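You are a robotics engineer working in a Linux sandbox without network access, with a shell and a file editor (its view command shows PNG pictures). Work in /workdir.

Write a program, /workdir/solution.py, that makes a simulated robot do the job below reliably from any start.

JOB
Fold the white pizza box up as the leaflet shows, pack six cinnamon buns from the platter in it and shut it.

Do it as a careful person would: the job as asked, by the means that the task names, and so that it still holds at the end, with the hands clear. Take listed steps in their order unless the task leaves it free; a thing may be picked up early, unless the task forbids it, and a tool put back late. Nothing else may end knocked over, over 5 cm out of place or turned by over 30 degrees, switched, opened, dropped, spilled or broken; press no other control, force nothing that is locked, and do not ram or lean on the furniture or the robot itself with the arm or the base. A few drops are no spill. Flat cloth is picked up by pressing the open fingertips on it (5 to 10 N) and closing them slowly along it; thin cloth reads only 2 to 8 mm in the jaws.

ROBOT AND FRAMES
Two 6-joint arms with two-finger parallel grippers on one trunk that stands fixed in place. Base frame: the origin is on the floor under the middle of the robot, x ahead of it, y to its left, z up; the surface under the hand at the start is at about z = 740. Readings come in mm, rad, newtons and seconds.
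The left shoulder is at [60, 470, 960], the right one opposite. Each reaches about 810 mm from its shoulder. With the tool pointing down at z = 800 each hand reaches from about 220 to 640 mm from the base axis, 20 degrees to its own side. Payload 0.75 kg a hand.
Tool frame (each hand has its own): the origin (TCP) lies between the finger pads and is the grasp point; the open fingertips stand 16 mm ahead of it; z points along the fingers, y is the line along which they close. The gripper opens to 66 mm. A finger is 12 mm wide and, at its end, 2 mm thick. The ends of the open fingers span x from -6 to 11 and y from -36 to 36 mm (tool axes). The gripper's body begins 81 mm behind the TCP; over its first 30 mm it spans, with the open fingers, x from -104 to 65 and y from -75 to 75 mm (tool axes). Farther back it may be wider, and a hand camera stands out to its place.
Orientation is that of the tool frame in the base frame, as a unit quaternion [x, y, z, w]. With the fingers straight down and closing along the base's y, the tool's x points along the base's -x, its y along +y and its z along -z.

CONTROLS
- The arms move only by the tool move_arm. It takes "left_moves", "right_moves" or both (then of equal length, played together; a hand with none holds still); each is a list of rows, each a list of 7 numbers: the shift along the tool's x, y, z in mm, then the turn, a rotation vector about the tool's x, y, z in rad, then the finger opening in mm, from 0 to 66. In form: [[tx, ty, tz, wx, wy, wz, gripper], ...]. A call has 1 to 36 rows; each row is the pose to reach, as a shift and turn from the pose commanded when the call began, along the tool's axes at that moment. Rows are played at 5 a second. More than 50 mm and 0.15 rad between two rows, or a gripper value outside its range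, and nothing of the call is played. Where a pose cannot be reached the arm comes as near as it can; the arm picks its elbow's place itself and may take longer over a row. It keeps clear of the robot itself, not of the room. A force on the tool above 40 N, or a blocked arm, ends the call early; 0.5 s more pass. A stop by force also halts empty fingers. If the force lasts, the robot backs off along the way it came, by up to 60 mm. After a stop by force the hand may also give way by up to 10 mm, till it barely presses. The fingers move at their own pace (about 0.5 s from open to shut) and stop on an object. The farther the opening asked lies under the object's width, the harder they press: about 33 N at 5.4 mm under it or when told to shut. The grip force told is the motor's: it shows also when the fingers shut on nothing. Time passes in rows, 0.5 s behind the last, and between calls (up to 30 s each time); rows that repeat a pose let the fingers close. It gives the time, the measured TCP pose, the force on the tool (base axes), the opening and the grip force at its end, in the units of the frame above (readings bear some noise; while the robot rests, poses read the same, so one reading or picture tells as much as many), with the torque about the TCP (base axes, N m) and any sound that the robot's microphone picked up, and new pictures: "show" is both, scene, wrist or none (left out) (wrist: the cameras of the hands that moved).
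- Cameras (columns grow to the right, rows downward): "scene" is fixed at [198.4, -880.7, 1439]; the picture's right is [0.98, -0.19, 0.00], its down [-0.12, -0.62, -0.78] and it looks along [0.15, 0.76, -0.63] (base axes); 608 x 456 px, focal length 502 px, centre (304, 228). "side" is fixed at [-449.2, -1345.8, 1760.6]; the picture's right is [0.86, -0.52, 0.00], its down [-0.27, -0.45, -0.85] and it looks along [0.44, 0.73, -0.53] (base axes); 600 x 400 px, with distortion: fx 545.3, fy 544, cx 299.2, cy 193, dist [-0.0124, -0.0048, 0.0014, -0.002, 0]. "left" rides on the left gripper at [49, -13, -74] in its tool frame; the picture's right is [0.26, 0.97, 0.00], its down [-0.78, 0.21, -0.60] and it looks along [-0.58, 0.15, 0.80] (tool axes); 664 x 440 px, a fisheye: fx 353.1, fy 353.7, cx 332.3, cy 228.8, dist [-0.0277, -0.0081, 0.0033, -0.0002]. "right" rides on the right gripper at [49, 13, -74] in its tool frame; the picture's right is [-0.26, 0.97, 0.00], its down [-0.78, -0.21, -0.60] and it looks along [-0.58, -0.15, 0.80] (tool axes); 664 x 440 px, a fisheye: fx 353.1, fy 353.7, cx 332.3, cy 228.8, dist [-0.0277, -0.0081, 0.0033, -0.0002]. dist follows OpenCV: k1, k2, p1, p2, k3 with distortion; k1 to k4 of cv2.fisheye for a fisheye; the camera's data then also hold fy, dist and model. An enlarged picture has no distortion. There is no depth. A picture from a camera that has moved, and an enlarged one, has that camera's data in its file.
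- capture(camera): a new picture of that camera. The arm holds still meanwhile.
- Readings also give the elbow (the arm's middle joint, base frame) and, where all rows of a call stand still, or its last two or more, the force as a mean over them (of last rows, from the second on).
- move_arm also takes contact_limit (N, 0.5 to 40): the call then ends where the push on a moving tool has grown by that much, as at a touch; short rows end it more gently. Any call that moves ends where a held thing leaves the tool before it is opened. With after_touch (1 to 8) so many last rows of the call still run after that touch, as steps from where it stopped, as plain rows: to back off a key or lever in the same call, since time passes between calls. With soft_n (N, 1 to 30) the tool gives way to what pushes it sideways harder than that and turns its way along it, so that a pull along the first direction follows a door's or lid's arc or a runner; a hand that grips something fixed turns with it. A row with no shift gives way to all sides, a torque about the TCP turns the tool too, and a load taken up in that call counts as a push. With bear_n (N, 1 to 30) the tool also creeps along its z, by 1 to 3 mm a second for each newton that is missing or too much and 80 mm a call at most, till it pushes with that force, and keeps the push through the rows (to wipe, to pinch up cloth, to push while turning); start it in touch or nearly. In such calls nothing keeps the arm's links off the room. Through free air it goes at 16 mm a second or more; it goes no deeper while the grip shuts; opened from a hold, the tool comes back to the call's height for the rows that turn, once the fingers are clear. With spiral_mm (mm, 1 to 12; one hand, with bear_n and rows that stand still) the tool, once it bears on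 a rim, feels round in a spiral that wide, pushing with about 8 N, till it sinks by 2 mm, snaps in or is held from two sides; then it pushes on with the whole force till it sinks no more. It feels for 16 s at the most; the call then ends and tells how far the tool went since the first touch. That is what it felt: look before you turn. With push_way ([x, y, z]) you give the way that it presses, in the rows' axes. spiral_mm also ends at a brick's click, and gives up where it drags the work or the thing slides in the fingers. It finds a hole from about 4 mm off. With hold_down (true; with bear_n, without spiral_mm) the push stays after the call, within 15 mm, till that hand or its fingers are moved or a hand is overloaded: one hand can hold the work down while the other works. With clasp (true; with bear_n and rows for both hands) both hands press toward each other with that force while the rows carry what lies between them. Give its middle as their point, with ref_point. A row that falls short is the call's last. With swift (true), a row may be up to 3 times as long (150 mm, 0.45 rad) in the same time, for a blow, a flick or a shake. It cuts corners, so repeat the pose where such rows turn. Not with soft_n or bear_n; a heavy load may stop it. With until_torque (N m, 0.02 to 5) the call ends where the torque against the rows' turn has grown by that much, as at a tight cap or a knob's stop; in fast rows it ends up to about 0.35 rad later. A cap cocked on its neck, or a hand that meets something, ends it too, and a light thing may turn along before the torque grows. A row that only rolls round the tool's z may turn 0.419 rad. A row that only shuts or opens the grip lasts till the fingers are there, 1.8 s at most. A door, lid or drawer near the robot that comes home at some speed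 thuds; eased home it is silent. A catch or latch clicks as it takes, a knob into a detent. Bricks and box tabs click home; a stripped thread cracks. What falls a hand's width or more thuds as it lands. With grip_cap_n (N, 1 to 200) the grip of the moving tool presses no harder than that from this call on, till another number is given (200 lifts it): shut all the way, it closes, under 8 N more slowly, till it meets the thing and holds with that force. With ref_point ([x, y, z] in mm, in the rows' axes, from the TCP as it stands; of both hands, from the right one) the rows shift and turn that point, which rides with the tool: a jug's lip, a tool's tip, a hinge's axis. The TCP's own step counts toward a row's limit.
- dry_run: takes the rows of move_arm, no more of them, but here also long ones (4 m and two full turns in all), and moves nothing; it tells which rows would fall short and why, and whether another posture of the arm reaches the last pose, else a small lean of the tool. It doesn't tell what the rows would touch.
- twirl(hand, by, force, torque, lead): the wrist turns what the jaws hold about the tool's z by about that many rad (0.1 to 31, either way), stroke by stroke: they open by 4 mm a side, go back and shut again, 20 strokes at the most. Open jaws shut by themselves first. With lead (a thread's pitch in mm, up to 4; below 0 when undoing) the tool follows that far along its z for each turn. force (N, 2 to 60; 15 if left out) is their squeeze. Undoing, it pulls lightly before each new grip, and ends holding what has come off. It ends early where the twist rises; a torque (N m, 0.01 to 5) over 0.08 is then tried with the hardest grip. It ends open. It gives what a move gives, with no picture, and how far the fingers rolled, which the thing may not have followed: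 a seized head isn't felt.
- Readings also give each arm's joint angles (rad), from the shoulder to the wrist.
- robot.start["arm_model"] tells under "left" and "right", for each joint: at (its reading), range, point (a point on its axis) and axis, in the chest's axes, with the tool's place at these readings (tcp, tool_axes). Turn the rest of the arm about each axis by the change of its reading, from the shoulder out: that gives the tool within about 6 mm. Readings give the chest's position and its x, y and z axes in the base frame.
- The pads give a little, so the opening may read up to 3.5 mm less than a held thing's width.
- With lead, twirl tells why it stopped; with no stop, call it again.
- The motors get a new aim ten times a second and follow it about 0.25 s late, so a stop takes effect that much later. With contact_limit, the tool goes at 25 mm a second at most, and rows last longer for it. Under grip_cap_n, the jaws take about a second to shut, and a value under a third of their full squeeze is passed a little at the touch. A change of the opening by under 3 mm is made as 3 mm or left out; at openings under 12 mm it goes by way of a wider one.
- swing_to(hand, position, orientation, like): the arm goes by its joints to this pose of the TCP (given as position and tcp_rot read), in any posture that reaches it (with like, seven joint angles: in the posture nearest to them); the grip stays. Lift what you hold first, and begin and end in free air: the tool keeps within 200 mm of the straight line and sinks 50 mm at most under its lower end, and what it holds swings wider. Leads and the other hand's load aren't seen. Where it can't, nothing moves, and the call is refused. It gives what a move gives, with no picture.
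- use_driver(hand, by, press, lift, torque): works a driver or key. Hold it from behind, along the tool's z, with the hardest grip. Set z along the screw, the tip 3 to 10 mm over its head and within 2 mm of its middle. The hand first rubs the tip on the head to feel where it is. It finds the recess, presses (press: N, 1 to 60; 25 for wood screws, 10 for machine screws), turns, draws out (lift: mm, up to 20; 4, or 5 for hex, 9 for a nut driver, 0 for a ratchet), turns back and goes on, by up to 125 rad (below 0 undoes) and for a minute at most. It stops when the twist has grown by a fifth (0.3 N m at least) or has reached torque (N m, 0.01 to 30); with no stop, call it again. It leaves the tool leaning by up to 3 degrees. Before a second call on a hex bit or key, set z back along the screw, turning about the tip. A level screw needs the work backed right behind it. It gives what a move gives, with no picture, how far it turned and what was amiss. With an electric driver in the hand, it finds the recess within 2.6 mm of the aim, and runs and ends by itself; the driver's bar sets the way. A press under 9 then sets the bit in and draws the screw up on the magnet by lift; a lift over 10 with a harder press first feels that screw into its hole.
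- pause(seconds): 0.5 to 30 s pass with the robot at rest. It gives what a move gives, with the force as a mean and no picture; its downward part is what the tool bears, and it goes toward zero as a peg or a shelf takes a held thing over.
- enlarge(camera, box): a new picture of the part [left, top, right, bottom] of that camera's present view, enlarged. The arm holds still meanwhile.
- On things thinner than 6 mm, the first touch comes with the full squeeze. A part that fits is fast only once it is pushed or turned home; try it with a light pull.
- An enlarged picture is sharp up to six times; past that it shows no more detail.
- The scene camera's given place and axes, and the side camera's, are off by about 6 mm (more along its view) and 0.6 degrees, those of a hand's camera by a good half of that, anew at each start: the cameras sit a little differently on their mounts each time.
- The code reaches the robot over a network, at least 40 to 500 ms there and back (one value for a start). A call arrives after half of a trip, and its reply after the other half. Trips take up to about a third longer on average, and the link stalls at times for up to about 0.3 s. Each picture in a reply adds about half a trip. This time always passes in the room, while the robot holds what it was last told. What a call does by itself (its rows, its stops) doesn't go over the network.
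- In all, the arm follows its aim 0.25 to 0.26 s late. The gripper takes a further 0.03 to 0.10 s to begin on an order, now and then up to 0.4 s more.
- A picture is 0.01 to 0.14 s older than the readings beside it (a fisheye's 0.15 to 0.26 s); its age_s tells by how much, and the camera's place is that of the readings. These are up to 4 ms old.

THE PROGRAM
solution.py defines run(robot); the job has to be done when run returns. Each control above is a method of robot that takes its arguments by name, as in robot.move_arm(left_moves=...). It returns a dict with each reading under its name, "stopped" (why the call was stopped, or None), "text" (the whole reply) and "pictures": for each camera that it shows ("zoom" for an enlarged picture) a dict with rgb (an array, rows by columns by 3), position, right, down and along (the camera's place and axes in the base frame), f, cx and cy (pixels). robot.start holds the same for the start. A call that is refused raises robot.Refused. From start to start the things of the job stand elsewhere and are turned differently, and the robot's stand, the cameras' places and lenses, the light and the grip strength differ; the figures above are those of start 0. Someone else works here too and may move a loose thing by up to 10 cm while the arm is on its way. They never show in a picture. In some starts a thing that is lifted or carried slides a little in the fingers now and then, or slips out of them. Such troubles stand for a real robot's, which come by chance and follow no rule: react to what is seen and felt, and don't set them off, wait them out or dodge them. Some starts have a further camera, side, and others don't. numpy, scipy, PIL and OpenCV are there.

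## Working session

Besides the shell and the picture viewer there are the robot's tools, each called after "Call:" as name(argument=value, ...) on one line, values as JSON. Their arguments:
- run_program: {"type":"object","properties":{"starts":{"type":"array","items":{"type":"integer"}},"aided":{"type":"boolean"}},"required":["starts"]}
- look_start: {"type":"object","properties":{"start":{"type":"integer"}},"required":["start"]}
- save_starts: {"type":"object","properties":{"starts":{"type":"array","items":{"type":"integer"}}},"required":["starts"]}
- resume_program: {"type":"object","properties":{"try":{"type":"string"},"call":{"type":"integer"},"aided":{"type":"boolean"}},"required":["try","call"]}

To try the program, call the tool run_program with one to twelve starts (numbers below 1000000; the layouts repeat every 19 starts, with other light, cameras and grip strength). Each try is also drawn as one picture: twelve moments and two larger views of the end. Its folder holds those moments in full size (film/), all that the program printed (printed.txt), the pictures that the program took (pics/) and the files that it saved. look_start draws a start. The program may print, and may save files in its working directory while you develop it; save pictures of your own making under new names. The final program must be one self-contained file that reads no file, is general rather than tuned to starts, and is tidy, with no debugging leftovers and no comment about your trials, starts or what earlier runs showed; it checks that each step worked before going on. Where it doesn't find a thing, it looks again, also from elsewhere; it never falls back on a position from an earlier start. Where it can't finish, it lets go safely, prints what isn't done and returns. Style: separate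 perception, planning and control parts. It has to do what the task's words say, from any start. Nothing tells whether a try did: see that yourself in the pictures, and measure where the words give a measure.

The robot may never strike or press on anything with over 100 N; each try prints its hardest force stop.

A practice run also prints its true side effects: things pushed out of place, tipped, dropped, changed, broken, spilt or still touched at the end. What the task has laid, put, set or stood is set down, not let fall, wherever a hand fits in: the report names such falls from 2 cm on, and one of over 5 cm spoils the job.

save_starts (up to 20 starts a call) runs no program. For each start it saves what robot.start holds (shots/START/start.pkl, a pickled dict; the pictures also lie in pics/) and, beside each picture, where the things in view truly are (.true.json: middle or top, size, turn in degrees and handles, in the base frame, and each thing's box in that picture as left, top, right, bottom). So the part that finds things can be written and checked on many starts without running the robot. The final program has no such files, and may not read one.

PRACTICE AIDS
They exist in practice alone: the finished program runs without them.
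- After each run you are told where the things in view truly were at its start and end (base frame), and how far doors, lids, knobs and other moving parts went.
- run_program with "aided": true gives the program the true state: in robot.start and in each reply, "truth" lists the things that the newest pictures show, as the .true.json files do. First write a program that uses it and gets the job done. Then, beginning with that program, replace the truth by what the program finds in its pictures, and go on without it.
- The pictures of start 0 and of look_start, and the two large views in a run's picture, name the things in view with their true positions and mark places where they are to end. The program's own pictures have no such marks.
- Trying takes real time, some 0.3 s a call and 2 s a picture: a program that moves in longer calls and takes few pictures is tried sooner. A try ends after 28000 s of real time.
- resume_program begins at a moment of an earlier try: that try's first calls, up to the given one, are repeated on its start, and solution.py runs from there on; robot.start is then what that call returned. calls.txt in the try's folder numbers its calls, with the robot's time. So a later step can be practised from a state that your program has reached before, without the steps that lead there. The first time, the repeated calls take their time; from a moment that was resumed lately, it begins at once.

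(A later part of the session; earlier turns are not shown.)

```bash
cd /workdir && cat dev/x.py dev/h.py dev/M solution.py
```

```text
from h import *
def hold(J):
    R,L=J.right,J.left
    hands=[(L,t) for t in RollOver.key_poses()]+[(R,RollOver.HOLD)]
    J.make_room(hands); log('margin',J.room.margin(J.box,hands))
    T=J.frame@RollOver.HOLD; R.travel(raised(T,CLEAR),10); R.move(T); R.play([T]*2,push=(0,0,-20)); st(R,'hold')
    L.travel(view_pose(L,carry(J.box.frame,[0,110,0]),rot_z(-70)@DOWN,240,30),OPEN); J.look(L)
def vh(J,A):
    F=np.linalg.inv(J.frame)@A.pose; return ' '.join('(%.0f,%.0f)'%tuple(carry(F,[TIP_X,k*A.gap/2,TIP_Z])[1:]) for k in (-1,1))
def front(J): zoom(J.robot,carry(J.box.frame,[0,80,30]),150)
def follow(J,P,tag):
    L=J.left
    for p,g in P:
        L.follow([J.frame@p],[g]); st(L,tag+' '+vh(J,L))
def raising(J):
    L=J.left; T=J.frame@RollOver.approach(); L.travel(raised(T,CLEAR),OPEN,grip_cap_n=25); L.move(T); L.settle(1.5); st(L,'down')
    J.push=np.zeros(3); follow(J,RollOver.raising(),'raise'); front(J)
def rolling(J):
    L=J.left; P=RollOver.rolling()
    follow(J,P[:4],'roll'); front(J); follow(J,P[4:7],'roll'); front(J); follow(J,P[7:],'roll'); front(J)
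    L.grip(0); st(L,'squeeze'); front(J)
def release(J):
    L=J.left; L.grip(30); st(L,'open'); lift_clear(L); st(L,'up'); front(J)
def overtest(J):
    R=J.right; c=SIDES[1]
    for cap,top in ((25,152),(25,152),(200,165),(200,175)):
        R.travel(J.frame@c.hand(c.inset,0,OPEN,CLEAR),OPEN); J.look(R,[c.name])
        p=Pinch(R,J.frame,c,c.angle(J.box)); R.travel(raised(p.hand(p.tilt,p.gap),75),p.gap)
        touch_down(R,p.hand(p.tilt,p.gap),p.gap); slope=180-top; gap=(p.inset*sin(slope)+1.4)/sin(slope+40)
        with contextlib.suppress(Stopped): p.rock((20,min(p.gap,p.inset+12),6),(40,gap,6),grip_cap_n=cap)
        st(R,'top %.0f'%gap); zoom(J.robot,carry(J.frame,[-90,0,20]),130)
        p.let_go(); lift_clear(R); zoom(J.robot,carry(J.frame,[-90,0,20]),130)

def square(J):
    for c in SIDES:
        J.hover(J.right); J.look(J.right); J.make_room([(J.right,handle(c.name))])
        with J.working(J.right): square_side(J.right,c.name,J.frame)
    J.hover(J.right); J.look(J.right,[c.name for c in SIDES])
def zero(J):
    J.box=J.box.bent({n:0. for n in HINGES if abs(J.box.angles[n])<3})
def rocktest(J):
    R=J.right; c=SIDES[1]
    for mode in ('rock','dwell','press'):
        R.travel(J.frame@c.hand(7,0,OPEN,CLEAR),OPEN); J.look(R,[c.name])
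        p=Pinch(R,J.frame,c,J.box); R.travel(raised(p.hand(p.tilt,p.gap),75),p.gap); log('inset',p.inset,p.gap,p.overhang); st(R,'over')
        if mode=='rock':
            for hh in (60,50,40,25,12):
                R.move(raised(p.hand(p.tilt,p.gap),hh),p.gap); st(R,'h%d'%hh)
        touch_down(R,p.hand(p.tilt,p.gap),p.gap); slope=32; gap=(p.inset*sin(slope)+1.4)/sin(slope+42)
        with contextlib.suppress(Stopped):
            for k in range(6 if mode=='rock' else 1):
                p.rock((20,min(p.gap,p.inset+12),6),(42,gap,6),grip_cap_n=25); st(R,'top')
                if mode=='dwell':
                    for _ in range(3): R.reading=J.robot.pause(seconds=20); st(R,'dwell')
                if mode=='press':
                    r=(p.inset-gap*cos(42))/cos(40)+3
                    def tool(a,tilt,g):
                        return J.frame@tool_pose(c.frame,[r*cos(a),0,r*sin(a)],rot_y(tilt)@c.rotation,-c.inner_finger*g)
                    R.play([tool(36,t,g) for t,g in ((36,30),(30,33),(24,36),(18,40),(12,42),(6,42),(0,42),(0,42))],[30,33,36,40,42,42,42,42],(0,0,-12)); st(R,'on')
                    for a,F in ((32,16),(28,22),(24,26),(20,28),(16,30)):
                        R.play([tool(a,0,42)]*3,42,(0,0,-F)); st(R,'press'); log(tips(R))
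                    zoom(J.robot,carry(J.frame,[-90,0,20]),130)
                    R.play([tool(a,0,42) for a in (30,45,60,75)],42); break
                p.rock((34,gap+6,6),(0,OPEN,7)); st(R,'open')
        lift_clear(R); st(R,'up')
def ridge(J):
    L=J.left
    P=[RollOver.hand((88,h),inner) for h,inner in ((42,(58,90)),(41,(66,80)),(40,(72,70)),(40,(74,65)))]
    follow(J,P,'ridge'); p,g=RollOver.hand((87,39),(73,63))
    L.play([J.frame@p]*3,g,(0,-2,-8)); st(L,'p8 '+vh(J,L))
    L.play([J.frame@p]*3,g,(0,-4,-20)); st(L,'p20 '+vh(J,L))
    L.reading=J.robot.pause(seconds=10); st(L,'wait '+vh(J,L)); front(J)
def square2(J):
    R,L=J.right,J.left
    lift_clear(R); st(R,'R up')
    for s,name in ((1,'left side'),(-1,'right side')):
        T=J.frame@tool_pose(np.eye(4),[s*(HALF_WIDTH-1),-45,24],rot_y(-s*3)@rot_x(15)@ACROSS)
        log('margin',J.room.margin(J.box,[(R,np.linalg.inv(J.frame)@T)]))
        R.travel(raised(T,CLEAR-24),56); R.move(T); R.settle(1.5); st(R,'at')
        R.grip(0,grip_cap_n=12); st(R,'grip'); R.grip(44); st(R,'open'); lift_clear(R)
    T=J.frame@RollOver.HOLD; R.travel(raised(T,CLEAR),10); R.move(T); R.play([T]*2,push=(0,0,-20)); st(R,'hold'); st(L,vh(J,L)); front(J)
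def rolling2(J):
    L=J.left; L.play([L.pose]*2,L.gap,(0,-2,-6)); st(L,'ease '+vh(J,L))
    P=[RollOver.hand((87,h),inner) for h,inner in ((35,(64,52)),(34,(58,45)),(32,(59,39)),(30,(62,35)),(27,(66,31)),(25,(71,28)),(25,(77,26)))]
    for k,(p,g) in enumerate(P):
        L.follow([J.frame@p],[g]); st(L,'roll '+vh(J,L))
    front(J); L.grip(0); st(L,'squeeze'); L.reading=J.robot.pause(seconds=3); st(L,'wait'); front(J)
def seat(J):
    L=J.left; T=L.pose; L.trim*=0; J.robot.verbose=True
    for F in (10,20,28,34):
        L.play([raised(T,-F/8)]*4,0,(0,0,-F)); st(L,'push %d '%F+vh(J,L))
    front(J)
    L.play([L.pose]*3,0); st(L,'ease '+vh(J,L))
def seat(J):
    R,L=J.right,J.left; J.robot.verbose=True; L.trim*=0
    L.play([L.pose]*2,0,(0,0,-3),grip_cap_n=8); st(L,'light '+vh(J,L))
    lift_clear(R,120); st(R,'R up')
    T=J.frame@tool_pose(np.eye(4),[82,80.5,58],rot_y(18)@DOWN)
    R.travel(raised(pose([0,-90,0])@T,50),0,grip_cap_n=20); R.travel(raised(T,20)); R.move(raised(T,6)); R.settle(1); st(R,'over')
    for F in (8,16,24,32):
        R.play([T]*3,0,(0,0,-F)); st(R,'push %d '%F+vh(J,R))
    front(J)
    R.move(raised(T,20)); R.travel(raised(pose([0,-90,0])@T,50)); st(R,'off')
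def seat(J):
    R,L=J.right,J.left; J.robot.verbose=True; L.trim*=0
    p=J.frame@RollOver.hand((87.5,25),(78.5,25))[0]
    L.move(p); L.settle(1); st(L,'level '+vh(J,L))
    lift_clear(R,120); st(R,'R up')
    T=J.frame@tool_pose(np.eye(4),[82,80.5,58],rot_y(18)@DOWN)
    R.travel(raised(pose([0,-90,0])@T,50),0,grip_cap_n=20); R.travel(raised(T,20)); R.move(raised(T,6)); R.settle(1); st(R,'over')
    R.play([T]*3,0,(0,0,-10)); st(R,'push 10 '+vh(J,R))
    L.grip(13); st(L,'loose')
    for F in (16,24):
        R.play([raised(T,-2)]*3,0,(0,0,-F)); st(R,'push %d '%F+vh(J,R))
    L.grip(0,grip_cap_n=6); st(L,'close 6')
    L.reading=J.robot.pause(seconds=2); st(L,'wait'); front(J)
    R.move(raised(T,20)); R.travel(raised(pose([0,-90,0])@T,50)); st(R,'off')
def seat(J):
    R,L=J.right,J.left; J.robot.verbose=True; L.trim*=0
    def at(h,lean): return J.frame@tool_pose(np.eye(4),[-5,82.5,h],rot_x(-lean)@DOWN@rot_y(-25))
    log(at(25,6),L.pose)
    L.grip(13); L.move(at(46,0),step=8); L.settle(1.5,L.LOAD_TRIM); st(L,'high '+vh(J,L))
    for cyc in range(2):
        L.play([at(46,l) for l in (6,12,18,24,30,30)],[14,15,16,17,18,18]) if cyc==0 else None
        st(L,'lean '+vh(J,L))
        L.grip(0,grip_cap_n=20); st(L,'squeeze '+vh(J,L))
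        for F in (10,18):
            L.play([at(45,30)]*3,0,(0,-3,-F)); st(L,'push %d '%F+vh(J,L))
        for l in (20,10,0,-4):
            L.play([at(45,l+5),at(45,l),at(45,l)],0,(0,-3,-18)); st(L,'lean %d '%l+vh(J,L))
        front(J)
        if J.robot.known['wall top']>85: break
    L.play([L.pose]*3,0); st(L,'ease '+vh(J,L))
def tuck(J):
    R,L=J.right,J.left; J.robot.verbose=True
    def at(v,h): return J.frame@tool_pose(np.eye(4),[35,v,h],rot_x(36)@DOWN)
    R.move(raised(R.goal,70),0); R.travel(at(42,72),0); R.settle(1.5); st(R,'over')
    for v,h in ((44,50),(47,38),(53,29),(60,23),(67,19),(73,17),(77,16),(80,16)):
        R.follow([at(v,h)],[0]); st(R,'tuck '+vh(J,R)+' L'+vh(J,L))
    front(J); R.move(at(50,25)); st(R,'back'); lift_clear(R)
def seat(J):
    R,L=J.right,J.left; J.robot.verbose=True; L.trim*=0
    def at(h): return J.frame@tool_pose(np.eye(4),[-15,83.5,h],DOWN@rot_y(-25))
    L.grip(13); L.move(at(10),step=8); L.settle(1.5,L.LOAD_TRIM); st(L,'low '+vh(J,L))
    L.play([at(5)]*3,13,(0,0,-16)); st(L,'on base '+vh(J,L))
    L.grip(0,grip_cap_n=5); st(L,'light '+vh(J,L))
    lift_clear(R,120); st(R,'R up')
    v=carry(np.linalg.inv(J.frame)@L.pose,[TIP_X,0,TIP_Z])[1]
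    T=J.frame@tool_pose(np.eye(4),[82,v-2,58],rot_y(18)@rot_z(35)@DOWN)
    R.travel(raised(pose([0,-90,0])@T,50),0,grip_cap_n=20); R.travel(raised(T,20)); R.move(raised(T,6)); R.settle(1); st(R,'over')
    for F in (8,14,20,25,29):
        R.play([raised(T,-F/10)]*3,0,(0,0,-F)); st(R,'push %d '%F+vh(J,R))
    L.grip(0,grip_cap_n=20); st(L,'close'); front(J)
    R.move(raised(T,20)); R.travel(raised(pose([0,-90,0])@T,50)); st(R,'off')
def seat2(J):
    R,L=J.right,J.left; J.robot.verbose=True
    L.grip(15); L.grip(0,grip_cap_n=9); st(L,'light '+vh(J,L))
    v=carry(np.linalg.inv(J.frame)@L.pose,[TIP_X,0,TIP_Z])[1]
    T=J.frame@tool_pose(np.eye(4),[82,v-4,58],rot_y(18)@rot_z(35)@DOWN)
    R.travel(raised(T,20)); R.move(raised(T,6)); R.settle(1); st(R,'over')
    for F in (12,20,26,30):
        R.play([raised(T,-F/8)]*3,0,(0,0,-F)); st(R,'push %d '%F+vh(J,R))
    L.grip(0,grip_cap_n=33); st(L,'close'); front(J)
    R.move(raised(T,20)); R.travel(raised(pose([0,-90,0])@T,50)); st(R,'off')
def release(J):
    L=J.left; L.grip(20); st(L,'open'); L.grip(60); st(L,'open'); front(J); lift_clear(L); st(L,'up'); front(J)
def fine(J,tag=''):
    k=J.robot.known; log(tag,' '.join('%s %.1f'%(short(n),k.get(n,0)) for n in ('front wall','wall top','inner wall','left side','left front ear')),'tot %.1f'%(k['wall top']+k['inner wall']),'Lg',J.left.gap,J.left.reading['left_grasp_force'])
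def tab(J,u=-56): zoom(J.robot,carry(J.robot.truth().frame,[u,79,12]),45)
def seat2(J):
    R,L=J.right,J.left; J.robot.verbose=False
    L.grip(15); L.grip(0,grip_cap_n=9); fine(J,'light')
    v=carry(np.linalg.inv(J.frame)@L.pose,[TIP_X,0,TIP_Z])[1]
    T=J.frame@tool_pose(np.eye(4),[82,v-4,58],rot_y(18)@rot_z(35)@DOWN)
    R.travel(raised(T,20)); R.move(raised(T,6)); R.settle(1); tab(J,56)
    for F in (12,15,18,21):
        R.play([raised(T,-F/8)]*3,0,(0,0,-F)); fine(J,'push %d %.0f'%(F,R.reading['right_force'][2]))
    tab(J,56)
    for cap in (16,25,40):
        L.grip(0,grip_cap_n=cap); L.reading=J.robot.pause(seconds=1); fine(J,'close %d'%cap)
    tab(J,56)
    L.grip(13); fine(J,'open')
    for F in (24,26):
        R.play([raised(T,-F/8)]*3,0,(0,0,-F)); fine(J,'push %d %.0f'%(F,R.reading['right_force'][2]))
    L.grip(0); fine(J,'close'); tab(J,56)
    R.move(raised(T,20)); R.travel(raised(pose([0,-90,0])@T,50)); fine(J,'off')
def seat2(J):
    R,L=J.right,J.left; J.robot.verbose=False
    v=carry(np.linalg.inv(J.frame)@L.pose,[TIP_X,0,TIP_Z])[1]
    T=J.frame@tool_pose(np.eye(4),[82,v-4,58],rot_y(18)@rot_z(35)@DOWN)
    R.travel(raised(T,20)); R.move(raised(T,6)); R.settle(1)
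    for F in (12,15,18,21,24,26):
        L.grip(14); R.play([raised(T,-F/8)]*3,0,(0,0,-F)); fine(J,'push %d %.0f '%(F,R.reading['right_force'][2])+vh(J,R))
        L.grip(0,grip_cap_n=200); fine(J,'close')
    L.grip(14); L.reading=J.robot.pause(seconds=1); R.reading=L.reading; fine(J,'open '+vh(J,R)); tab(J,56)
    R.move(raised(T,20)); R.travel(raised(pose([0,-90,0])@T,50)); fine(J,'off')
def release(J):
    L=J.left; L.grip(24); fine(J,'open'); lift_clear(L); fine(J,'up'); front(J)
def seat2(J):
    R,L=J.right,J.left; J.robot.verbose=False
    v=carry(np.linalg.inv(J.frame)@L.pose,[TIP_X,0,TIP_Z])[1]
    T=J.frame@tool_pose(np.eye(4),[82,v-4,58],rot_y(18)@rot_z(35)@DOWN)
    R.travel(raised(T,20)); R.move(raised(T,6)); R.settle(1)
    def press(F): R.play([raised(T,-F/8)]*3,0,(0,0,-F)); fine(J,'push %d %.0f '%(F,R.reading['right_force'][2])+vh(J,R))
    L.grip(15)
    L.play([J.frame@tool_pose(np.eye(4),[-15,v,5],rot_x(2.5)@DOWN@rot_y(-25))]*3,15,(0,0,-16)); fine(J,'lean')
    for F in (15,18):
        L.grip(15); press(F)
        L.grip(0,grip_cap_n=11); L.reading=J.robot.pause(seconds=.5); fine(J,'close')
    with contextlib.suppress(Stopped):
        for F in (22,25,28): press(F)
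    tab(J,56)
    L.grip(15); L.reading=J.robot.pause(seconds=1); R.reading=L.reading; fine(J,'open '+vh(J,R)); tab(J,56)
    R.move(raised(T,20)); R.travel(raised(pose([0,-90,0])@T,50)); fine(J,'off')
def release(J):
    L=J.left; L.grip(24); fine(J,'open'); front(J)
def seat2(J):
    R,L=J.right,J.left; J.robot.verbose=False
    v=carry(np.linalg.inv(J.frame)@L.pose,[TIP_X,0,TIP_Z])[1]
    T=J.frame@tool_pose(np.eye(4),[82,v-4,58],rot_y(18)@rot_z(35)@DOWN)
    R.travel(raised(T,20)); R.move(raised(T,6)); R.settle(1)
    def press(F): R.play([raised(T,-F/8)]*3,0,(0,0,-F)); fine(J,'push %d %.0f '%(F,R.reading['right_force'][2])+vh(J,R))
    press(14); L.grip(15)
    L.play([J.frame@tool_pose(np.eye(4),[-15,v,14],rot_x(2)@DOWN@rot_y(-25))]*3,15); fine(J,'lean '+vh(J,L))
    for F in (16,):
        press(F)
        L.grip(0,grip_cap_n=9); L.reading=J.robot.pause(seconds=.5); fine(J,'close')
    with contextlib.suppress(Stopped):
        for F in (20,23,26,28): press(F)
    tab(J,56)
    L.grip(15); L.reading=J.robot.pause(seconds=1); R.reading=L.reading; fine(J,'open '+vh(J,R)); tab(J,56)
    R.move(raised(T,20)); R.travel(raised(pose([0,-90,0])@T,50)); fine(J,'off')
def ltruth(J): J.box=J.box.bent({**RollOver.LOCKED})
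FIX=tool_pose(np.eye(4),[-5,30,CARD+1],rot_x(-22)@DOWN@rot_y(-15))
def fixture(J):
    L=J.left; T=J.frame@FIX; L.travel(raised(T,CLEAR),0,grip_cap_n=20); L.move(T); L.play([T]*2,push=(0,0,-18)); st(L,'fix')
def bears(J):
    R,L=J.right,J.left; J.robot.verbose=False; L.grip(50); lift_clear(L); ltruth(J); L.travel(raised(J.frame@FIX,160))
    J.hover(R,(0,-60,0),0); J.look(R); fixture(J)
    for s,name in ((1,'left back ear'),(-1,'right back ear')):
        def at(a,r=40,h=34): return J.frame@tool_pose(np.eye(4),[s*(HALF_WIDTH-r*sin(a)),-83.7-r*cos(a),h],rot_x(15)@DOWN)
        log('margin',J.room.margin(J.box,[(R,np.linalg.inv(J.frame)@at(-40))]))
        R.travel(raised(at(-40),80),0,grip_cap_n=20); R.move(at(-40)); st(R,'down')
        R.play([at(a) for a in range(-30,131,10)]); st(R,'130')
        for a in (138,144):
            R.play([at(a)]*2); st(R,'%d'%a)
        R.play([at(a) for a in range(130,50,-12)]); st(R,'back'); lift_clear(R)
    J.hover(R,(0,-100,0),0); J.look(R,['left back ear','right back ear']); zoom(J.robot,carry(J.box.frame,[0,-60,30]),170)
    lift_clear(L); J.park(L)
def flaps(J):
    for c in LID_FLAPS: c.goal=88; c.overfold=172; J.fold(c)
    zoom(J.robot,carry(J.box.frame,[0,-160,30]),220)
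def bench(J):
    R=J.right; c=LID_FLAPS[1]
    for cap,F,dt in ((8,16,0),(8,22,0),(12,22,-.6)):
        R.travel(J.frame@c.hand(7,0,OPEN,CLEAR),OPEN); J.box=J.box.bent({c.name:0.}); J.look(R)
        p=Pinch(R,J.frame,c,J.box); p.tilt+=dt; final.PRESS=(0,0,-F)
        R.travel(raised(p.hand(p.tilt,p.gap),75),p.gap); touch_down(R,p.hand(p.tilt,p.gap),p.gap)
        def s(tag):
            T=np.linalg.inv(J.frame@c.frame)@R.pose; B=J.robot.truth()
            log(tag,' '.join('(%.1f,%.1f)'%tuple(carry(T,[TIP_X,k*R.gap/2,TIP_Z])[[0,2]]) for k in (-1,1)),'g',R.gap,R.reading['right_grasp_force'],'F%.0f,%.0f,%.0f'%tuple(R.reading['right_force']),'w',J.robot.known.get(c.name),B.x)
        span=p.inset+p.overhang; s('down'); p.rock((p.tilt,span+.5,1),grip_cap_n=cap); s('near')
        R.grip(span-24); s('grip'); g=R.gap
        if cap==8 and F==16: zoom(J.robot,carry(J.frame,[125,-236,5]),50)
        for t,pace in ((-1,.7),(1,.7),(3,1),(6,1.2),(10,2),(16,2)):
            p.rock((t,g,pace),squeeze=span-24); s('t%d'%t)
            if R.gap<g-8: break
        p.let_go(); lift_clear(R)
def bears2(J):
    f=J.roomiest_first; J.roomiest_first=lambda parts:parts[:1]; J.fold_back_ears(); del J.roomiest_first
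def flaps(J):
    for c in J.roomiest_first(LID_FLAPS): J.fold(c)
    zoom(J.robot,carry(J.box.frame,[0,-160,30]),220)
BW=np.array([-HALF_DEPTH,CARD/2])
def lidpt(bw,lid,along,off):
    """(v,h) of a point `along` the lid from its hinge and `off` to its inner side"""
    t=bw+lid
    return BW+54*np.array([-cos(bw),sin(bw)])+along*np.array([-cos(t),sin(t)])+off*np.array([sin(t),cos(t)])
def vhand(p,lean,finger=0,u=0): return tool_pose(np.eye(4),[u,*p],rot_x(-lean)@DOWN,finger)
def side(J): zoom(J.robot,carry(J.box.frame,[0,-30,70]),230)
def backwall(J):
    R,L=J.right,J.left; J.robot.verbose=False
    P=[vhand(lidpt(a,0,162,24),a/6) for a in range(0,91,5)]
    J.make_room([(L,BackEar.HOLD),(R,P[0]),(R,P[-1])]); J.hover(R,(0,-200,0),0); J.look(R)
    hold_down(L,J.frame@BackEar.HOLD); st(L,'hold')
    R.travel(raised(J.frame@P[0],80),44); R.move(J.frame@P[0]); R.grip(0,grip_cap_n=10); st(R,'grip')
    for k in (1,7,13):
        R.play([J.frame@p for p in P[k:k+6]]); st(R,'lift')
    side(J); R.grip(30); st(R,'open'); R.move(raised(R.goal,40),OPEN); st(R,'off'); J.robot.pause(seconds=2); side(J)
def shut(J):
    R,L=J.right,J.left; B=J.robot.truth(); b0,l0=B.angles['back wall'],B.angles['lid']
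    def push(bw,lid,lean,along=140): return vhand(lidpt(bw,lid,along,-1.4),lean,-33)
    start=push(b0-5,l0,-35)
    above=start@pose([0,0,-70]); R.travel(raised(J.frame@above,60),OPEN,grip_cap_n=20); R.move(J.frame@above); R.move(J.frame@start); st(R,'under')
    R.play([J.frame@push(a,l0*(90-a)/(90-b0),-35*(90-a)/(95-b0)) for a in np.linspace(b0,90,10)]); st(R,'up')
    R.play([J.frame@push(90,a,0,140-a/4) for a in range(5,31,5)]); st(R,'30'); side(J)
    lift_clear(L,70); L.move(pose([0,150,20])@L.goal); J.stand_by(L); st(L,'L off')
    for a0 in (35,50):
        R.play([J.frame@push(90,a,0,140-a/4) for a in range(a0,a0+11,5)]); st(R,'%d'%(a0+10))
    side(J)
    def tuck(a,flap):
        h=lidpt(90,a,162,0); t=90+a+flap; front=h+16*np.array([-cos(t),sin(t)])-1.4*np.array([sin(t),cos(t)])
        return tips_at([0,*lidpt(90,a,124,-1.4)],[0,*front])
    p,g=tuck(66,104); R.play([J.frame@p@pose([0,(OPEN-g)/2,0])]*2,OPEN); st(R,'pre'); R.play([J.frame@p]*3,g); st(R,'tuck')
    for a in (70,74,78,81):
        p,g=tuck(a,104); R.play([J.frame@p]*2,g); st(R,'t%d'%a)
    side(J)
    R.play([J.frame@vhand(lidpt(90,81,124,-1.4),0,-33)]*3,OPEN); st(R,'open')
    J.robot.verbose=True
    R.play([J.frame@vhand(lidpt(90,a,124,-1.4),-6,-33) for a in (83,85,87,89,90)],OPEN); R.play([R.goal]*3,push=(0,0,-8)); st(R,'down'); side(J)
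    lift_clear(R,150); J.robot.pause(seconds=3); side(J)
"""dev harness: logging proxy + checkpoints around final.py"""
import sys,pickle,time,traceback,os
sys.path.insert(0,'/workdir/dev')
import final
from final import *
np.set_printoptions(suppress=True,precision=1,linewidth=170)
LOG=open('log.txt','w')
def log(*a): print(*a,file=LOG,flush=True)
def short(n): return ''.join(w[0] for w in n.split())
def angles(r):
    o=[]
    for t in r.get('truth') or []:
        n=t['name']
        if n=='white pizza box': o.append('[%.0f %.0f %.0f %.0f t%s]'%(*t['centre'],(t['yaw']%360)-180,t['tilt']))
        elif 'now' in t and abs(t['now'])>1.5: o.append('%s %.0f'%(short(n[16:]),t['now']))
    return ' '.join(o[:1]+sorted(o[1:]))
def show(b): return None if b is None else '[%.1f %.1f %.1f] '%(b.x,b.y,b.yaw)+' '.join(sorted('%s %.0f'%(short(n),a) for n,a in b.angles.items() if abs(a)>1.5))
class Proxy:
    verbose=False
    def __init__(s,robot,n=0):
        s._r=robot;s.n=n;s.start=robot.start;s.Refused=robot.Refused;s.last=robot.start;s.known={};s.note(robot.start)
    def note(s,r):
        s.last=r; s.t=r.get('t',getattr(s,'t',0))
        for t in r.get('truth') or []:
            if t['name']=='white pizza box': s.known['box']=t
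            elif 'now' in t: s.known[t['name'][16:]]=t['now']
    def truth(s):
        t=s.known['box']; return Box(t['centre'][0],t['centre'][1],t['yaw']%360-180,{h:s.known.get(h,0.) for h in HINGES})
    def __getattr__(s,k):
        f=getattr(s._r,k)
        def g(**kw):
            s.n+=1; r=f(**kw); s.note(r)
            snd=[l for l in r['text'].split('\n') if 'ound' in l or 'heard' in l]
            if k=='move_arm' and (s.verbose or r['stopped'] or snd):
                h='left' if 'left_moves' in kw else 'right'
                log('  .',s.n,h[0],'t%.0f'%r['t'],'F%.0f,%.0f,%.0f'%tuple(r[h+'_force']),'g',r[h+'_finger_gap'],r[h+'_grasp_force'],(r['stopped'] or '')[:100],snd or '',angles(r))
            return r
        return g
def tips(A):
    T=A.pose;g=A.gap/2
    return 'h%.1f,%.1f'%tuple((T@[TIP_X,y,16,1])[2]-740 for y in (-g,g))
def st(A,tag=''):
    r=A.reading; log(tag,A.side[0],'t%.0f'%r['t'],'e%.0f,%.0f,%.0f'%tuple(A.pose[:3,3]-A.goal[:3,3]),'F%.0f,%.0f,%.0f'%tuple(r[A.side+'_force']),'g',A.gap,r[A.side+'_grasp_force'],angles(r))
SC={}
def zoom(robot,X,half=110,cam='scene'):
    if cam not in SC: SC[cam]=robot.capture(camera=cam)['pictures'][cam]
    p=SC[cam]
    d=np.array(X)-p['position']; z=d@p['along']; q=np.array([p['f']*(d@p['right'])/z+p['cx'],p['f']*(d@p['down'])/z+p['cy']]); w=half*p['f']/z
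    H,W=p['rgb'].shape[:2]; q=np.clip(q,[w,w*.75],[W-w,H-w*.75])
    r=robot.enlarge(camera=cam,box=[int(q[0]-w),int(q[1]-w*.75),int(q[0]+w),int(q[1]+w*.75)]); log('   zoom',angles(r)); return r
class P(pickle.Pickler):
    def persistent_id(s,o): return 'robot' if isinstance(o,Proxy) else None
def stages(robot,init,L,stop=None):
    t=robot.start.get('t',0); robot=Proxy(robot)
    key=lambda r:'/workdir/dev/ck/%.1f_%.1f_%.1f.pkl'%(r['t'],r['right_position'][0],r['left_position'][0])
    if t>0.5:
        import glob; num=lambda f:np.array(f.split('/')[-1][:-4].split('_'),float); f=min(glob.glob('/workdir/dev/ck/*_*.pkl'),key=lambda f:abs(num(f)-num(key(robot.start)))@[3,1,1])
        u=pickle.Unpickler(open(f,'rb')); u.persistent_load=lambda _:robot
        J,robot.n,robot.known,last=u.load(); i=[n for n,_ in L].index(last)+1
    else: J=init(robot); i=0
    for name,f in L[i:]:
        log('==',name); t0=time.time()
        try: f(J)
        except Exception:
            log(''.join(traceback.format_exc().splitlines(True)[-7:])); zoom(robot,robot.truth().frame[:3,3],220); return
        r=robot.pause(seconds=0.5)
        P(open(key(r),'wb')).dump((J,robot.n,robot.known,name)); log('CKPT',name,'call',robot.n,'t%.0f'%r['t'],'real %.0f'%(time.time()-t0),angles(r))
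        if name==stop: break
def spy():
    """log what the job sees beside the truth"""
    def wrap(cls,name,after=None,before=None):
        f=getattr(cls,name)
        def g(*a,**k):
            if before: before(*a,**k)
            r=f(*a,**k)
            if after: after(r,*a,**k)
            return r
        setattr(cls,name,g)
    def looked(r,J,arm,*a,**k):
        T=J.robot.truth(); b=J.box; seen={t['name'][16:] for t in J.robot.last.get('truth') or []}
        d=' '.join('%s %.0f/%.0f'%(short(n),b.angles[n],T.angles[n]) for n in HINGES if n in seen and (abs(b.angles[n]-T.angles[n])>3.5 or (a and n in a[0])))
        log('look',J.robot.n,arm.side[0],'t%.0f'%J.robot.t,'[%.0f %.0f %.0f] d%.0f,%.0f,%.0f'%(T.x,T.y,T.yaw,b.x-T.x,b.y-T.y,b.yaw-T.yaw),'z%.1f a%.1f,%.1f'%(J.frame[2,3]-740,*np.degrees(J.frame[2,:2])),d)
        if hasattr(final,'_last'): pickle.dump(final._last+(T,),open('look%03d.pkl'%J.robot.n,'wb'))
    wrap(Job,'look',looked)
    def tb(r,picture,box,*a):
        final._last=(picture.data,picture.place,picture.fingers,box,a)
        if r is None: log('   LOST'); pickle.dump(final._last+(None,),open('lost%d.pkl'%(time.time()%1e5),'wb'))
    wrap(final,'track_box',tb)
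    def pic(r,s,data,place=None,fingers=()): s.data=data; s.fingers=fingers
    wrap(Picture,'__init__',pic)
    wrap(final,'drag',before=lambda arm,f,sh:log('drag',sh))
    wrap(final,'slide_by_side',before=lambda arm,side,f,g:log('slide',side,g[:2,3],'%.0f'%np.degrees(np.arctan2(g[1,0],g[0,0]))))
    wrap(final,'touch_down',lambda r,arm,*a,**k:log('   down','e%.1f,%.1f,%.1f'%tuple(arm.pose[:3,3]-arm.goal[:3,3]),'F%.0f'%arm.reading[arm.side+'_force'][2],tips(arm)))
    wrap(Pinch,'let_go',before=lambda s:log('   top tilt %.0f g %.0f'%(s.tilt,s.arm.gap),' '.join('%s %.0f'%(short(n),s.arm.robot.known.get(n,-99)) for n in [s.crease.name])))
    pl=Arm.play
    def play(s,poses,grips=None,push=(0,0,0),**k):
        pl(s,poses,grips,push,**k)
        if np.shape(push)==(7,3): st(s,'   pressed')
    Arm.play=play
    wrap(final,'calibrate',lambda r,arms,*a:log('cal',show(r[0]),r[1],*[np.degrees(A.offsets) for A in arms]))
#!/bin/bash
/workdir/dev/L ${1:-80} | sed -E 's/fw (89|90) //; s/iw 9[0-9] //; s/[lr]fe (89|90) //g; s/ wt 8[0-9]( |$)/ /; s/[lr]s (89|90) ?//g; s/wt 90\/8[0-9]//; s/iw 90\/9[0-9]//' | grep -v '^ *[~^]*$' | grep -v '^  File\|^    [a-z]'
import sys; sys.path.insert(0,'/workdir/dev')
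from x import *
spy()
def run(robot): stages(robot,Job,[('flaps',flaps),('backwall',backwall),('shut',shut)])
```

```bash
cd /workdir && cat src/b_perception.py
```

```text
# ======================================================================================
# Perception
# ======================================================================================

WORK_AREA = Grid((120, 820), (-760, 380), 3.0)


def given_place(picture):
    u, _, v = np.linalg.svd(np.stack([picture["right"], picture["down"], picture["along"]], 1))
    return pose(picture["position"], u @ v)


class Picture:
    """A picture with its lens and with the place of its camera in the base frame."""

    def __init__(self, data, place=None, fingers=()):
        self.place = given_place(data) if place is None else place
        self.fisheye = data.get("model") == "fisheye"
        self.lens = np.array([data["f"], data.get("fy", data["f"])])
        self.centre = np.array([data["cx"], data["cy"]]) - 0.5
        self.distortion = np.asarray(data.get("dist", np.zeros(5)), float)
        self.rgb = gaussian_filter(np.asarray(data["rgb"], np.float32), (0.7, 0.7, 0))
        whiteness = self.rgb[..., 2] - 0.45 * self.rgb[..., 0]
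        self.whiteness = whiteness / max(np.percentile(whiteness, 95), 10)
        spread = self.rgb[..., 0] - self.rgb[..., 2]
        dark = (self.rgb.max(-1) < 0.33 * np.percentile(self.rgb.max(-1), 90)) & (spread < 0.3 * self.rgb[..., 0] + 3)
        hidden = cv2.erode(dark.astype(np.uint8), np.ones((7, 7)))
        for corners in fingers:
            cv2.fillConvexPoly(hidden, cv2.convexHull(np.int32(self.pixels(corners))), 1)
        self.hidden = cv2.dilate(hidden, np.ones((13, 13)))

    def pixels(self, points, place=None):
        x, y, z = np.moveaxis(carry(np.linalg.inv(self.place if place is None else place), points), -1, 0)
        k = self.distortion
        if self.fisheye:
            radius = np.hypot(x, y) + 1e-9
            angle = np.minimum(np.arctan2(radius, z), 1.45)
            scale = angle * np.polyval([*k[3::-1], 1], angle ** 2) / radius
            x, y = x * scale, y * scale
        else:
            x, y = (np.clip(c / np.maximum(z, 1e-3), -1.2, 1.2) for c in (x, y))
            square = x * x + y * y
            scale = np.polyval([k[4], k[1], k[0], 1], square)
            x, y = (x * scale + 2 * k[2] * x * y + k[3] * (square + 2 * x * x),
                    y * scale + k[2] * (square + 2 * y * y) + 2 * k[3] * x * y)
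        return np.stack([x, y], -1) * self.lens + self.centre

    @staticmethod
    def sample(image, pixels, order=1, outside=0):
        return map_coordinates(image, [pixels[..., 1], pixels[..., 0]], order=order, cval=outside)

    def shows(self, pixels):
        return self.sample(self.hidden, pixels, 0, 1) == 0

    def from_above(self, grid, height):
        """The picture laid on a level plane, and a mask of the cells that it shows."""
        pixels = self.pixels(grid.points(height)).astype(np.float32)
        return cv2.remap(self.rgb, pixels[..., 0], pixels[..., 1], cv2.INTER_LINEAR), self.shows(pixels)

    def steps(self, image, pixels, normals, reach):
        """Where the image falls most steeply along each normal: the distance and the fall."""
        along = np.arange(-reach - 1, reach + 1.01, 0.5)
        probes = pixels[:, None] + normals[:, None] * along[:, None]
        values = self.sample(image, probes)
        fall = (values[:, :-2] - values[:, 2:]) * (1 - 0.4 * (along[1:-1] / reach) ** 2)
        best, row = np.clip(fall.argmax(1), 1, fall.shape[1] - 2), np.arange(len(fall))
        before, peak, after = (fall[row, best + k] for k in (-1, 0, 1))
        shift = np.clip((before - after) / (2 * (before - 2 * peak + after) - 1e-9), -1, 1)
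        return along[1:-1][best] + shift / 2, np.where(peak >= np.maximum(before, after), peak, 0)


def pixel_normals(picture, points, tangents, toward):
    """The pixels of edge points, and the edges' normals there, on the side of the given vectors."""
    pixels = picture.pixels(points)
    normals = unit((picture.pixels(points + 0.1 * tangents) - pixels)[:, ::-1] * [1, -1])
    sides = np.sum(normals * (picture.pixels(points + 0.1 * toward) - pixels), 1)
    return pixels, normals * np.where(sides < 0, -1, 1)[:, None]


class Edges:
    """The points of the box's edges that a picture should show between white card and anything else."""

    def __init__(self, picture, box, names=PANELS):
        frames, eye, panels = box.panel_frames(), picture.place[:3, 3], [PANELS[name] for name in names]
        owners = np.concatenate([[panel.name] * len(panel.points) for panel in panels])
        local = np.concatenate([panel.points for panel in panels])
        in_hole = np.concatenate([panel.in_hole for panel in panels])
        points = np.concatenate([carry(frames[panel.name], panel.points) for panel in panels])
        tangents = np.concatenate([panel.tangents @ frames[panel.name][:3, :3].T for panel in panels])
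        outward = np.concatenate([panel.normals @ frames[panel.name][:3, :3].T for panel in panels])
        rays, distance = unit(points - eye), np.linalg.norm(points - eye, axis=1)
        across = unit(np.cross(rays, tangents))
        across *= np.where(np.sum(across * outward, 1) < 0, -1, 1)[:, None]
        near_in, white_in = box.first_hits(eye, rays - across * 0.4 / picture.lens[0])
        near_out, white_out = box.first_hits(eye, rays + across * 0.4 / picture.lens[0])
        white_out &= ~in_hole
        in_view = (np.minimum(near_in, near_out) > distance - 6) & (box.first_hits(eye, rays)[0] > distance - 1)
        pixels, normals = pixel_normals(picture, points, tangents, across * np.where(white_in, 1, -1)[:, None])
        keep = (white_in != white_out) & in_view & picture.shows(pixels)
        self.picture, self.owners, self.local = picture, owners[keep], local[keep]
        self.points, self.pixels, self.normals = points[keep], pixels[keep], normals[keep]

    def points_of(self, box):
        frames, points = box.panel_frames(), np.zeros_like(self.local)
        for name in set(self.owners):
            points[self.owners == name] = carry(frames[name], self.local[self.owners == name])
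        return points

    def contrast(self, pixels, width):
        """How much whiter the picture is on the card's side of each point, from 0 to 1."""
        inside, outside = (self.picture.sample(self.picture.whiteness, pixels + k * width * self.normals, 0)
                           for k in (-1, 1))
        drop = (inside - outside) / np.maximum(inside, 0.3)
        return np.where(self.picture.shows(pixels), np.clip((drop - 0.15) / 0.35, 0, 1), 0.3)

    def measure(self, reach):
        """How far the picture's edges lie from the points, and which were found."""
        offsets, fall = self.picture.steps(self.picture.whiteness, self.pixels, self.normals, reach)
        return offsets, (fall > 0.04) & self.picture.shows(self.pixels + self.normals * offsets[:, None])

    def agreement(self, tolerance=1.2):
        offsets, found = self.measure(3)
        return found & (abs(offsets) < tolerance)


def fit_edges(picture, box, hinges, spread, reaches):
    """Fit the camera's place (6 numbers), the box's place (3) and some hinges to the picture's edges.

    `spread` is how far each number may be off. Returns the box, the camera's place and the covariance.
    """
    place, spread = picture.place, np.asarray(spread, float)

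    def state(change):
        change = change * spread
        angles = {name: box.angles[name] + c for name, c in zip(hinges, change[9:])}
        moved = box.moved(box.x + change[6], box.y + change[7], box.yaw + change[8]).bent(angles)
        return moved, place @ from_twist(change[:6])

    change, information = np.zeros(len(spread)), np.eye(len(spread))
    for reach in reaches:
        current, picture.place = state(change)
        edges = Edges(picture, current)
        offsets, found = edges.measure(reach)

        def shifts(trial):
            moved, camera = state(trial)
            return np.sum((picture.pixels(edges.points_of(moved), camera) - edges.pixels) * edges.normals, 1)

        slopes = np.stack([shifts(change + 0.01 * axis) / 0.01 for axis in np.eye(len(change))], 1)
        step, scale = np.zeros(len(change)), max(0.4, reach / 4)
        for _ in range(5):
            weights = found / (scale ** 2 + (slopes @ step - offsets) ** 2) / 4
            information = slopes.T @ (slopes * weights[:, None]) + np.eye(len(change))
            step = np.linalg.solve(information, slopes.T @ (weights * offsets) - change)
        change = change + step
    fitted, picture.place = state(change)
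    return fitted, picture.place, np.linalg.inv(information) * np.outer(spread, spread)


def search_place(picture, box, names, shift, turn, count=8):
    """The place near the given one at which the named panels best match the picture."""
    edges = Edges(picture, box, names)
    local = carry(np.linalg.inv(box.frame), edges.points)
    shifts = np.array(list(itertools.product(*[np.linspace(-shift, shift, 2 * count + 1)] * 2, [0])))
    width = max(2.0, 0.7 * shift / count * picture.lens[0] / np.linalg.norm(box.frame[:3, 3] - picture.place[:3, 3]))
    best, best_score = box, -1
    for yaw in box.yaw + np.linspace(-turn, turn, 2 * count + 1):
        points = carry(on_table(box.x, box.y, yaw), local) + shifts[:, None]
        scores = edges.contrast(picture.pixels(points), width).sum(1)
        if scores.max() > best_score:
            best_score, (x, y, _) = scores.max(), shifts[scores.argmax()]
            best = box.moved(box.x + x, box.y + y, yaw)
    return best


def search_angle(picture, box, hinge):
    """The box with the angle of this hinge that best matches the picture. The inner wall bends with the wall top."""
    def bent(angle, share):
        return box.bent({hinge: (1 - share) * angle, **({"wall top": share * angle} if share else {})})

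    def score(candidate, width):
        edges = Edges(picture, bent(*candidate), hanging_on([hinge]))
        return np.sum(np.maximum(edges.contrast(edges.pixels, width), edges.contrast(edges.pixels, 2)) - 0.4)

    shares = (0.1, 0.3, 0.5) if hinge == "inner wall" else (0,)
    rough = sorted(itertools.product(range(0, 113, 4), shares[::2]), key=lambda candidate: -score(candidate, 5))[:2]
    fine = {(angle + step, share) for angle, _ in rough for step in range(-2, 3) for share in shares}
    best = max(fine, key=lambda candidate: score(candidate, 2))
    return bent(*best) if score(best, 2) > 3 else box


def track_box(picture, box, worked=(), shift=20, turn=5):
    """The box as a picture shows it, given roughly where it is; None if the picture doesn't match.

    The hinges named in `worked` may have any angle and have to be in sight. Beside the box comes the
    frame in which the hand that took the picture will meet it.
    """
    place, camera_and_box = picture.place, [1.0] * 3 + [0.002] * 3 + [8, 8, 2]
    box = search_place(picture, box, [name for name in PANELS if name not in hanging_on(worked)], shift, turn)
    doubtful = list(worked)
    for attempt in range(2):
        for hinge in doubtful:
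            box = search_angle(picture, box, hinge)
        loose = [name for name in HINGES if name in worked or box.angles[name]
                 or name.endswith("ear") and box.angles[PANELS[name].parent] > 60]
        box = fit_edges(picture, box, loose, camera_and_box + [4] * len(loose), (max(6, shift / 4), 5, 4, 3, 2))[0]
        edges = Edges(picture, box)
        agreement = edges.agreement()
        votes = {name: agreement[edges.owners == name] for name in loose if name != "wall top"}
        doubtful = [name for name in votes if len(votes[name]) > 5 and votes[name].mean() < 0.35]
        frame, picture.place = place @ np.linalg.inv(picture.place) @ box.frame, place
        if not doubtful:
            break
    seen = all(agreement[np.isin(edges.owners, hanging_on([name]))].sum() > 5 for name in worked)
    return (box, frame) if seen and agreement.sum() > 25 and agreement.mean() > 0.68 else None


def card_likeness(rgb):
    """From -1 for wood to 1 for white card, by the colours of a table that shows some of both."""
    blueness = (rgb[..., 2] + 2) / (rgb[..., 0] + 2)
    lit = blueness[rgb.max(-1) > 0.5 * np.percentile(rgb.max(-1), 95)]
    wood, card = np.percentile(lit, [20, 88])
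    return np.clip((2 * blueness - wood - card) / max(card - wood, 0.1) * 2, -1, 1)


def find_blank(picture, box):
    """Look all over the table for the outline of the box. Returns the best place and its score."""
    rgb, shown = picture.from_above(WORK_AREA, TABLE + CARD)
    likeness = np.float32(card_likeness(rgb) * shown)
    patch, best, best_score = Grid((-390, 391), (-390, 391), WORK_AREA.step), box, -1
    for yaw in range(-90, 91, 2):
        turned = box.moved(0, 0, yaw)
        inside = turned.footprint(patch)
        rim = turned.footprint(patch, 14) & ~inside
        template = np.float32(inside / inside.sum() - rim / rim.sum()) / 2
        scores = cv2.filter2D(likeness, -1, template, borderType=cv2.BORDER_CONSTANT)
        if scores.max() > best_score:
            best_score, best = scores.max(), box.moved(*WORK_AREA.xy.reshape(-1, 2)[scores.argmax()], yaw)
    return best, best_score


def sight_blank(picture, box):
    """Correct the place of a camera that may be some degrees off by the outline of the flat blank.

    Returns the covariance of that place, or None if the picture doesn't match.
    """
    edges = Edges(picture, box)
    turns = np.radians(list(itertools.product(np.arange(-9, 9.1, 1.0), np.arange(-9, 9.1, 1.0), range(-8, 9, 2))))
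    places = [picture.place @ from_twist(np.r_[0, 0, 0, turn]) for turn in turns]
    picture.place = max(places, key=lambda place: edges.contrast(picture.pixels(edges.points, place), 5).sum())
    covariance = fit_edges(picture, box, [], [15] * 3 + [0.05] * 3 + [1e-3] * 3, (10, 8, 6, 4, 3, 2, 2))[2]
    agreement = Edges(picture, box).agreement()
    return covariance[:6, :6] if agreement.sum() > 80 and agreement.mean() > 0.7 else None


def finger_edges(gap):
    """Points on the outlines of the fingertips as a hand camera sees them, with tangents and outward vectors."""
    rows = []
    for s in (-1, 1):
        y = s * (gap / 2 - 0.25)
        for start, along, steps, outward in (
                ([-1.25, y, TIP_Z], [1, 0, 0], np.linspace(1.5, 8.5, 8), [0, 0, 1]),
                ([-1.25, y, TIP_Z], [-0.35, s * 0.09, -1], np.linspace(2, 24, 10), [-1, 0, 0]),
                ([8.8, y + s * 1.2, TIP_Z], [0.19, s * 0.46, -1], np.linspace(3, 24, 10), [1, s, 0])):
            rows += [(np.add(start, np.multiply(along, step)), unit(along), outward) for step in steps]
    return np.array(rows, float).transpose(1, 0, 2)


def finger_hulls(tool, gap):
    corners = np.array([(-1.3, 0, 16), (8.8, 1.2, 16), (-27, 7, -58), (23, 36, -58), (23, 7, -58), (-20, 45, -58)])
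    return [carry(tool, (corners + [0, gap / 2, 0]) * [1, s, 1]) for s in (-1, 1)]


MOUNT_SPREAD = np.array([2.5, 2.5, 5, 0.005, 0.005, 0.005])


def sight_fingers(pictures, mount, gap):
    """Find the fingertips in a hand camera's pictures. Returns a function: mount -> errors in pixels."""
    points, tangents, outward = finger_edges(gap)
    picture = Picture({**pictures[0], "rgb": np.mean([data["rgb"] for data in pictures], 0)}, mount)
    darkness, change = -picture.rgb.mean(-1), np.zeros(6)
    for reach in (20, 12, 8, 5, 3, 3):
        picture.place = mount @ from_twist(change * MOUNT_SPREAD)
        pixels, normals = pixel_normals(picture, points, tangents, outward)
        offsets, fall = picture.steps(darkness, pixels, normals, reach)

        def errors(place):
            return (np.sum((picture.pixels(points, place) - pixels) * normals, 1) - offsets) * (fall > 3)

        change = least_squares(lambda c: np.r_[errors(mount @ from_twist(c * MOUNT_SPREAD)) / max(0.5, reach / 4), c],
                               change, loss="soft_l1").x
    return errors


def calibrate(arms, sightings, fingers, box):
    """Find each arm's joint offsets and camera mount from its sightings of the blank and of its fingertips.

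    A sighting is (arm, joint readings, camera in the box frame, covariance). Returns the box and the misfit.
    """
    joint_spread = np.radians([1.0, 0.5, 0.8, 2.5, 2.0, 2.5])
    noise = np.diag(np.r_[[0.4] * 3, [0.0012] * 3] ** 2)
    weights = [np.linalg.inv(np.linalg.cholesky(covariance + noise)) for *_, covariance in sightings]

    def unpack(x):
        parts = {arm: (part[:6] * joint_spread, arm.given_mount @ from_twist(part[6:] * MOUNT_SPREAD))
                 for arm, part in zip(arms, x[3:].reshape(-1, 12))}
        return parts, box.moved(box.x + 30 * x[0], box.y + 30 * x[1], box.yaw + 5 * x[2])

    def misfits(x):
        parts, placed = unpack(x)
        return np.array([weight @ twist_between(placed.frame @ camera,
                                                arm.kinematics.forward(joints + parts[arm][0]) @ parts[arm][1])
                         for (arm, joints, camera, _), weight in zip(sightings, weights)])

    def residuals(x):
        parts = unpack(x)[0]
        return np.concatenate([x, misfits(x).ravel()] + [fingers[arm](parts[arm][1]) / 0.7 for arm in fingers])

    solution = least_squares(residuals, np.zeros(3 + 12 * len(arms)), loss="soft_l1", f_scale=2).x
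    parts, placed = unpack(solution)
    for arm in arms:
        arm.set_calibration(*parts[arm])
    return placed, np.sqrt(np.mean(misfits(solution) ** 2, axis=1))


def standing_things(pictures, box):
    """Mask of the table's cells beside the flat blank on which something pale stands, such as the leaflet."""
    card, near = box.footprint(WORK_AREA), box.footprint(WORK_AREA, 6)
    around = box.footprint(WORK_AREA, 40) & ~near
    seen, wood = np.zeros((2, *WORK_AREA.shape))
    for picture in pictures:
        rgb, shown = picture.from_above(WORK_AREA, TABLE)
        if (shown & card).any() and (shown & around).any():
            blueness = (rgb[..., 2] + 2) / (rgb[..., 0] + 2)
            limit = 0.42 * np.median(blueness[shown & card]) + 0.58 * np.percentile(blueness[shown & around], 30)
            seen += shown
            wood += shown & (blueness < limit)
    pale = np.uint8((wood < 0.3 * seen) & ~near & (WORK_AREA.xy[..., 0] > 300))
    mask = np.zeros_like(pale)
    for outline in cv2.findContours(cv2.morphologyEx(pale, cv2.MORPH_OPEN, np.ones((5, 5))), cv2.RETR_EXTERNAL,
                                    cv2.CHAIN_APPROX_SIMPLE)[0]:
        if cv2.contourArea(outline) * WORK_AREA.step ** 2 > 2500:
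            cv2.fillPoly(mask, [outline], 1)
    return mask > 0


def platter_mask(grid, place, margin=0.0):
    local = carry(np.linalg.inv(place), grid.points(TABLE))
    return np.all(abs(local[..., :2]) < PLATTER / 2 + margin, -1)


def find_platter(picture):
    """The frame of the platter, a brown rectangle that is darker than the table all round; None if not seen."""
    rgb, shown = picture.from_above(WORK_AREA, PLATTER_TOP)
    level = np.log(rgb[..., 1] + 5)
    brown = (rgb[..., 0] > 1.2 * rgb[..., 1]) & shown
    patch, best, best_score = Grid((-180, 181), (-180, 181), WORK_AREA.step), None, 0.3
    for yaw in range(-90, 90, 2):
        place = on_table(0, 0, yaw)
        local = carry(np.linalg.inv(place), patch.points(TABLE))
        score = 0
        for axis, sign in itertools.product((0, 1), (-1, 1)):
            shift = sign * 5 * place[:2, axis] / WORK_AREA.step
            outer, inner = (cv2.warpAffine(np.float32(np.dstack([level, brown, shown])),
                                           np.c_[np.eye(2), -k * shift], level.shape[::-1]) for k in (1, -1))
            step = np.clip((outer[..., 0] - inner[..., 0]) / 0.25, 0, 1) * inner[..., 1] * outer[..., 2]
            edge = np.float32((abs(sign * local[..., axis] - PLATTER[axis] / 2) < 2)
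                              & (abs(local[..., 1 - axis]) < PLATTER[1 - axis] / 2))
            score = score + cv2.filter2D(step, -1, edge / edge.sum() / 4, borderType=cv2.BORDER_CONSTANT)
        score = gaussian_filter(score, 1.0)
        if score.max() > best_score:
            best_score, best = score.max(), on_table(*WORK_AREA.xy.reshape(-1, 2)[score.argmax()], yaw)
    return best


def find_buns(picture, floor, centre, reach):
    """The middles (x, y) of the buns that lie at about this height near a point, the clearest first.

    A bun shows as an orange patch whose edges, those of its spiral too, run round one point.
    """
    grid = Grid((centre[0] - reach, centre[0] + reach), (centre[1] - reach, centre[1] + reach), 1.0)
    offsets = Grid((-30, 31), (-30, 31), 1.0).xy @ [1, 1j]
    radius, around = abs(offsets), (offsets / np.maximum(abs(offsets), 1)) ** 2

    def roundness(height, inner, outer):
        rgb, shown = picture.from_above(grid, floor + height)
        slope_y, slope_x = np.gradient(np.log(rgb + 8), axis=(0, 1))
        slope = slope_x + 1j * slope_y
        edges = np.sum(slope ** 2, -1) / (np.sum(abs(slope) ** 2, -1) + 0.04 ** 2) * shown
        ring = (radius > inner) & (radius < outer)
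        orange = np.float32(shown & (rgb[..., 0] > 1.25 * rgb[..., 1]) & (rgb[..., 1] > 1.1 * rgb[..., 2]))
        return (sum(cv2.filter2D(part(edges), -1, part(around) * ring / ring.sum()) for part in (np.real, np.imag)),
                cv2.blur(orange, (30, 30)))

    spiral, orange = roundness(BUN_HEIGHT - 2, 5, 20)
    outline = roundness(BUN_HEIGHT / 2, BUN_RADIUS - 3, BUN_RADIUS + 2)[0]
    score, found = gaussian_filter(spiral + outline, 1.5) * (orange > 0.5), []
    while score.max() > 0.6:
        found.append(grid.xy.reshape(-1, 2)[score.argmax()])
        score[np.linalg.norm(grid.xy - found[-1], axis=-1) < 1.6 * BUN_RADIUS] = 0
    return np.reshape(found, (-1, 2))
```

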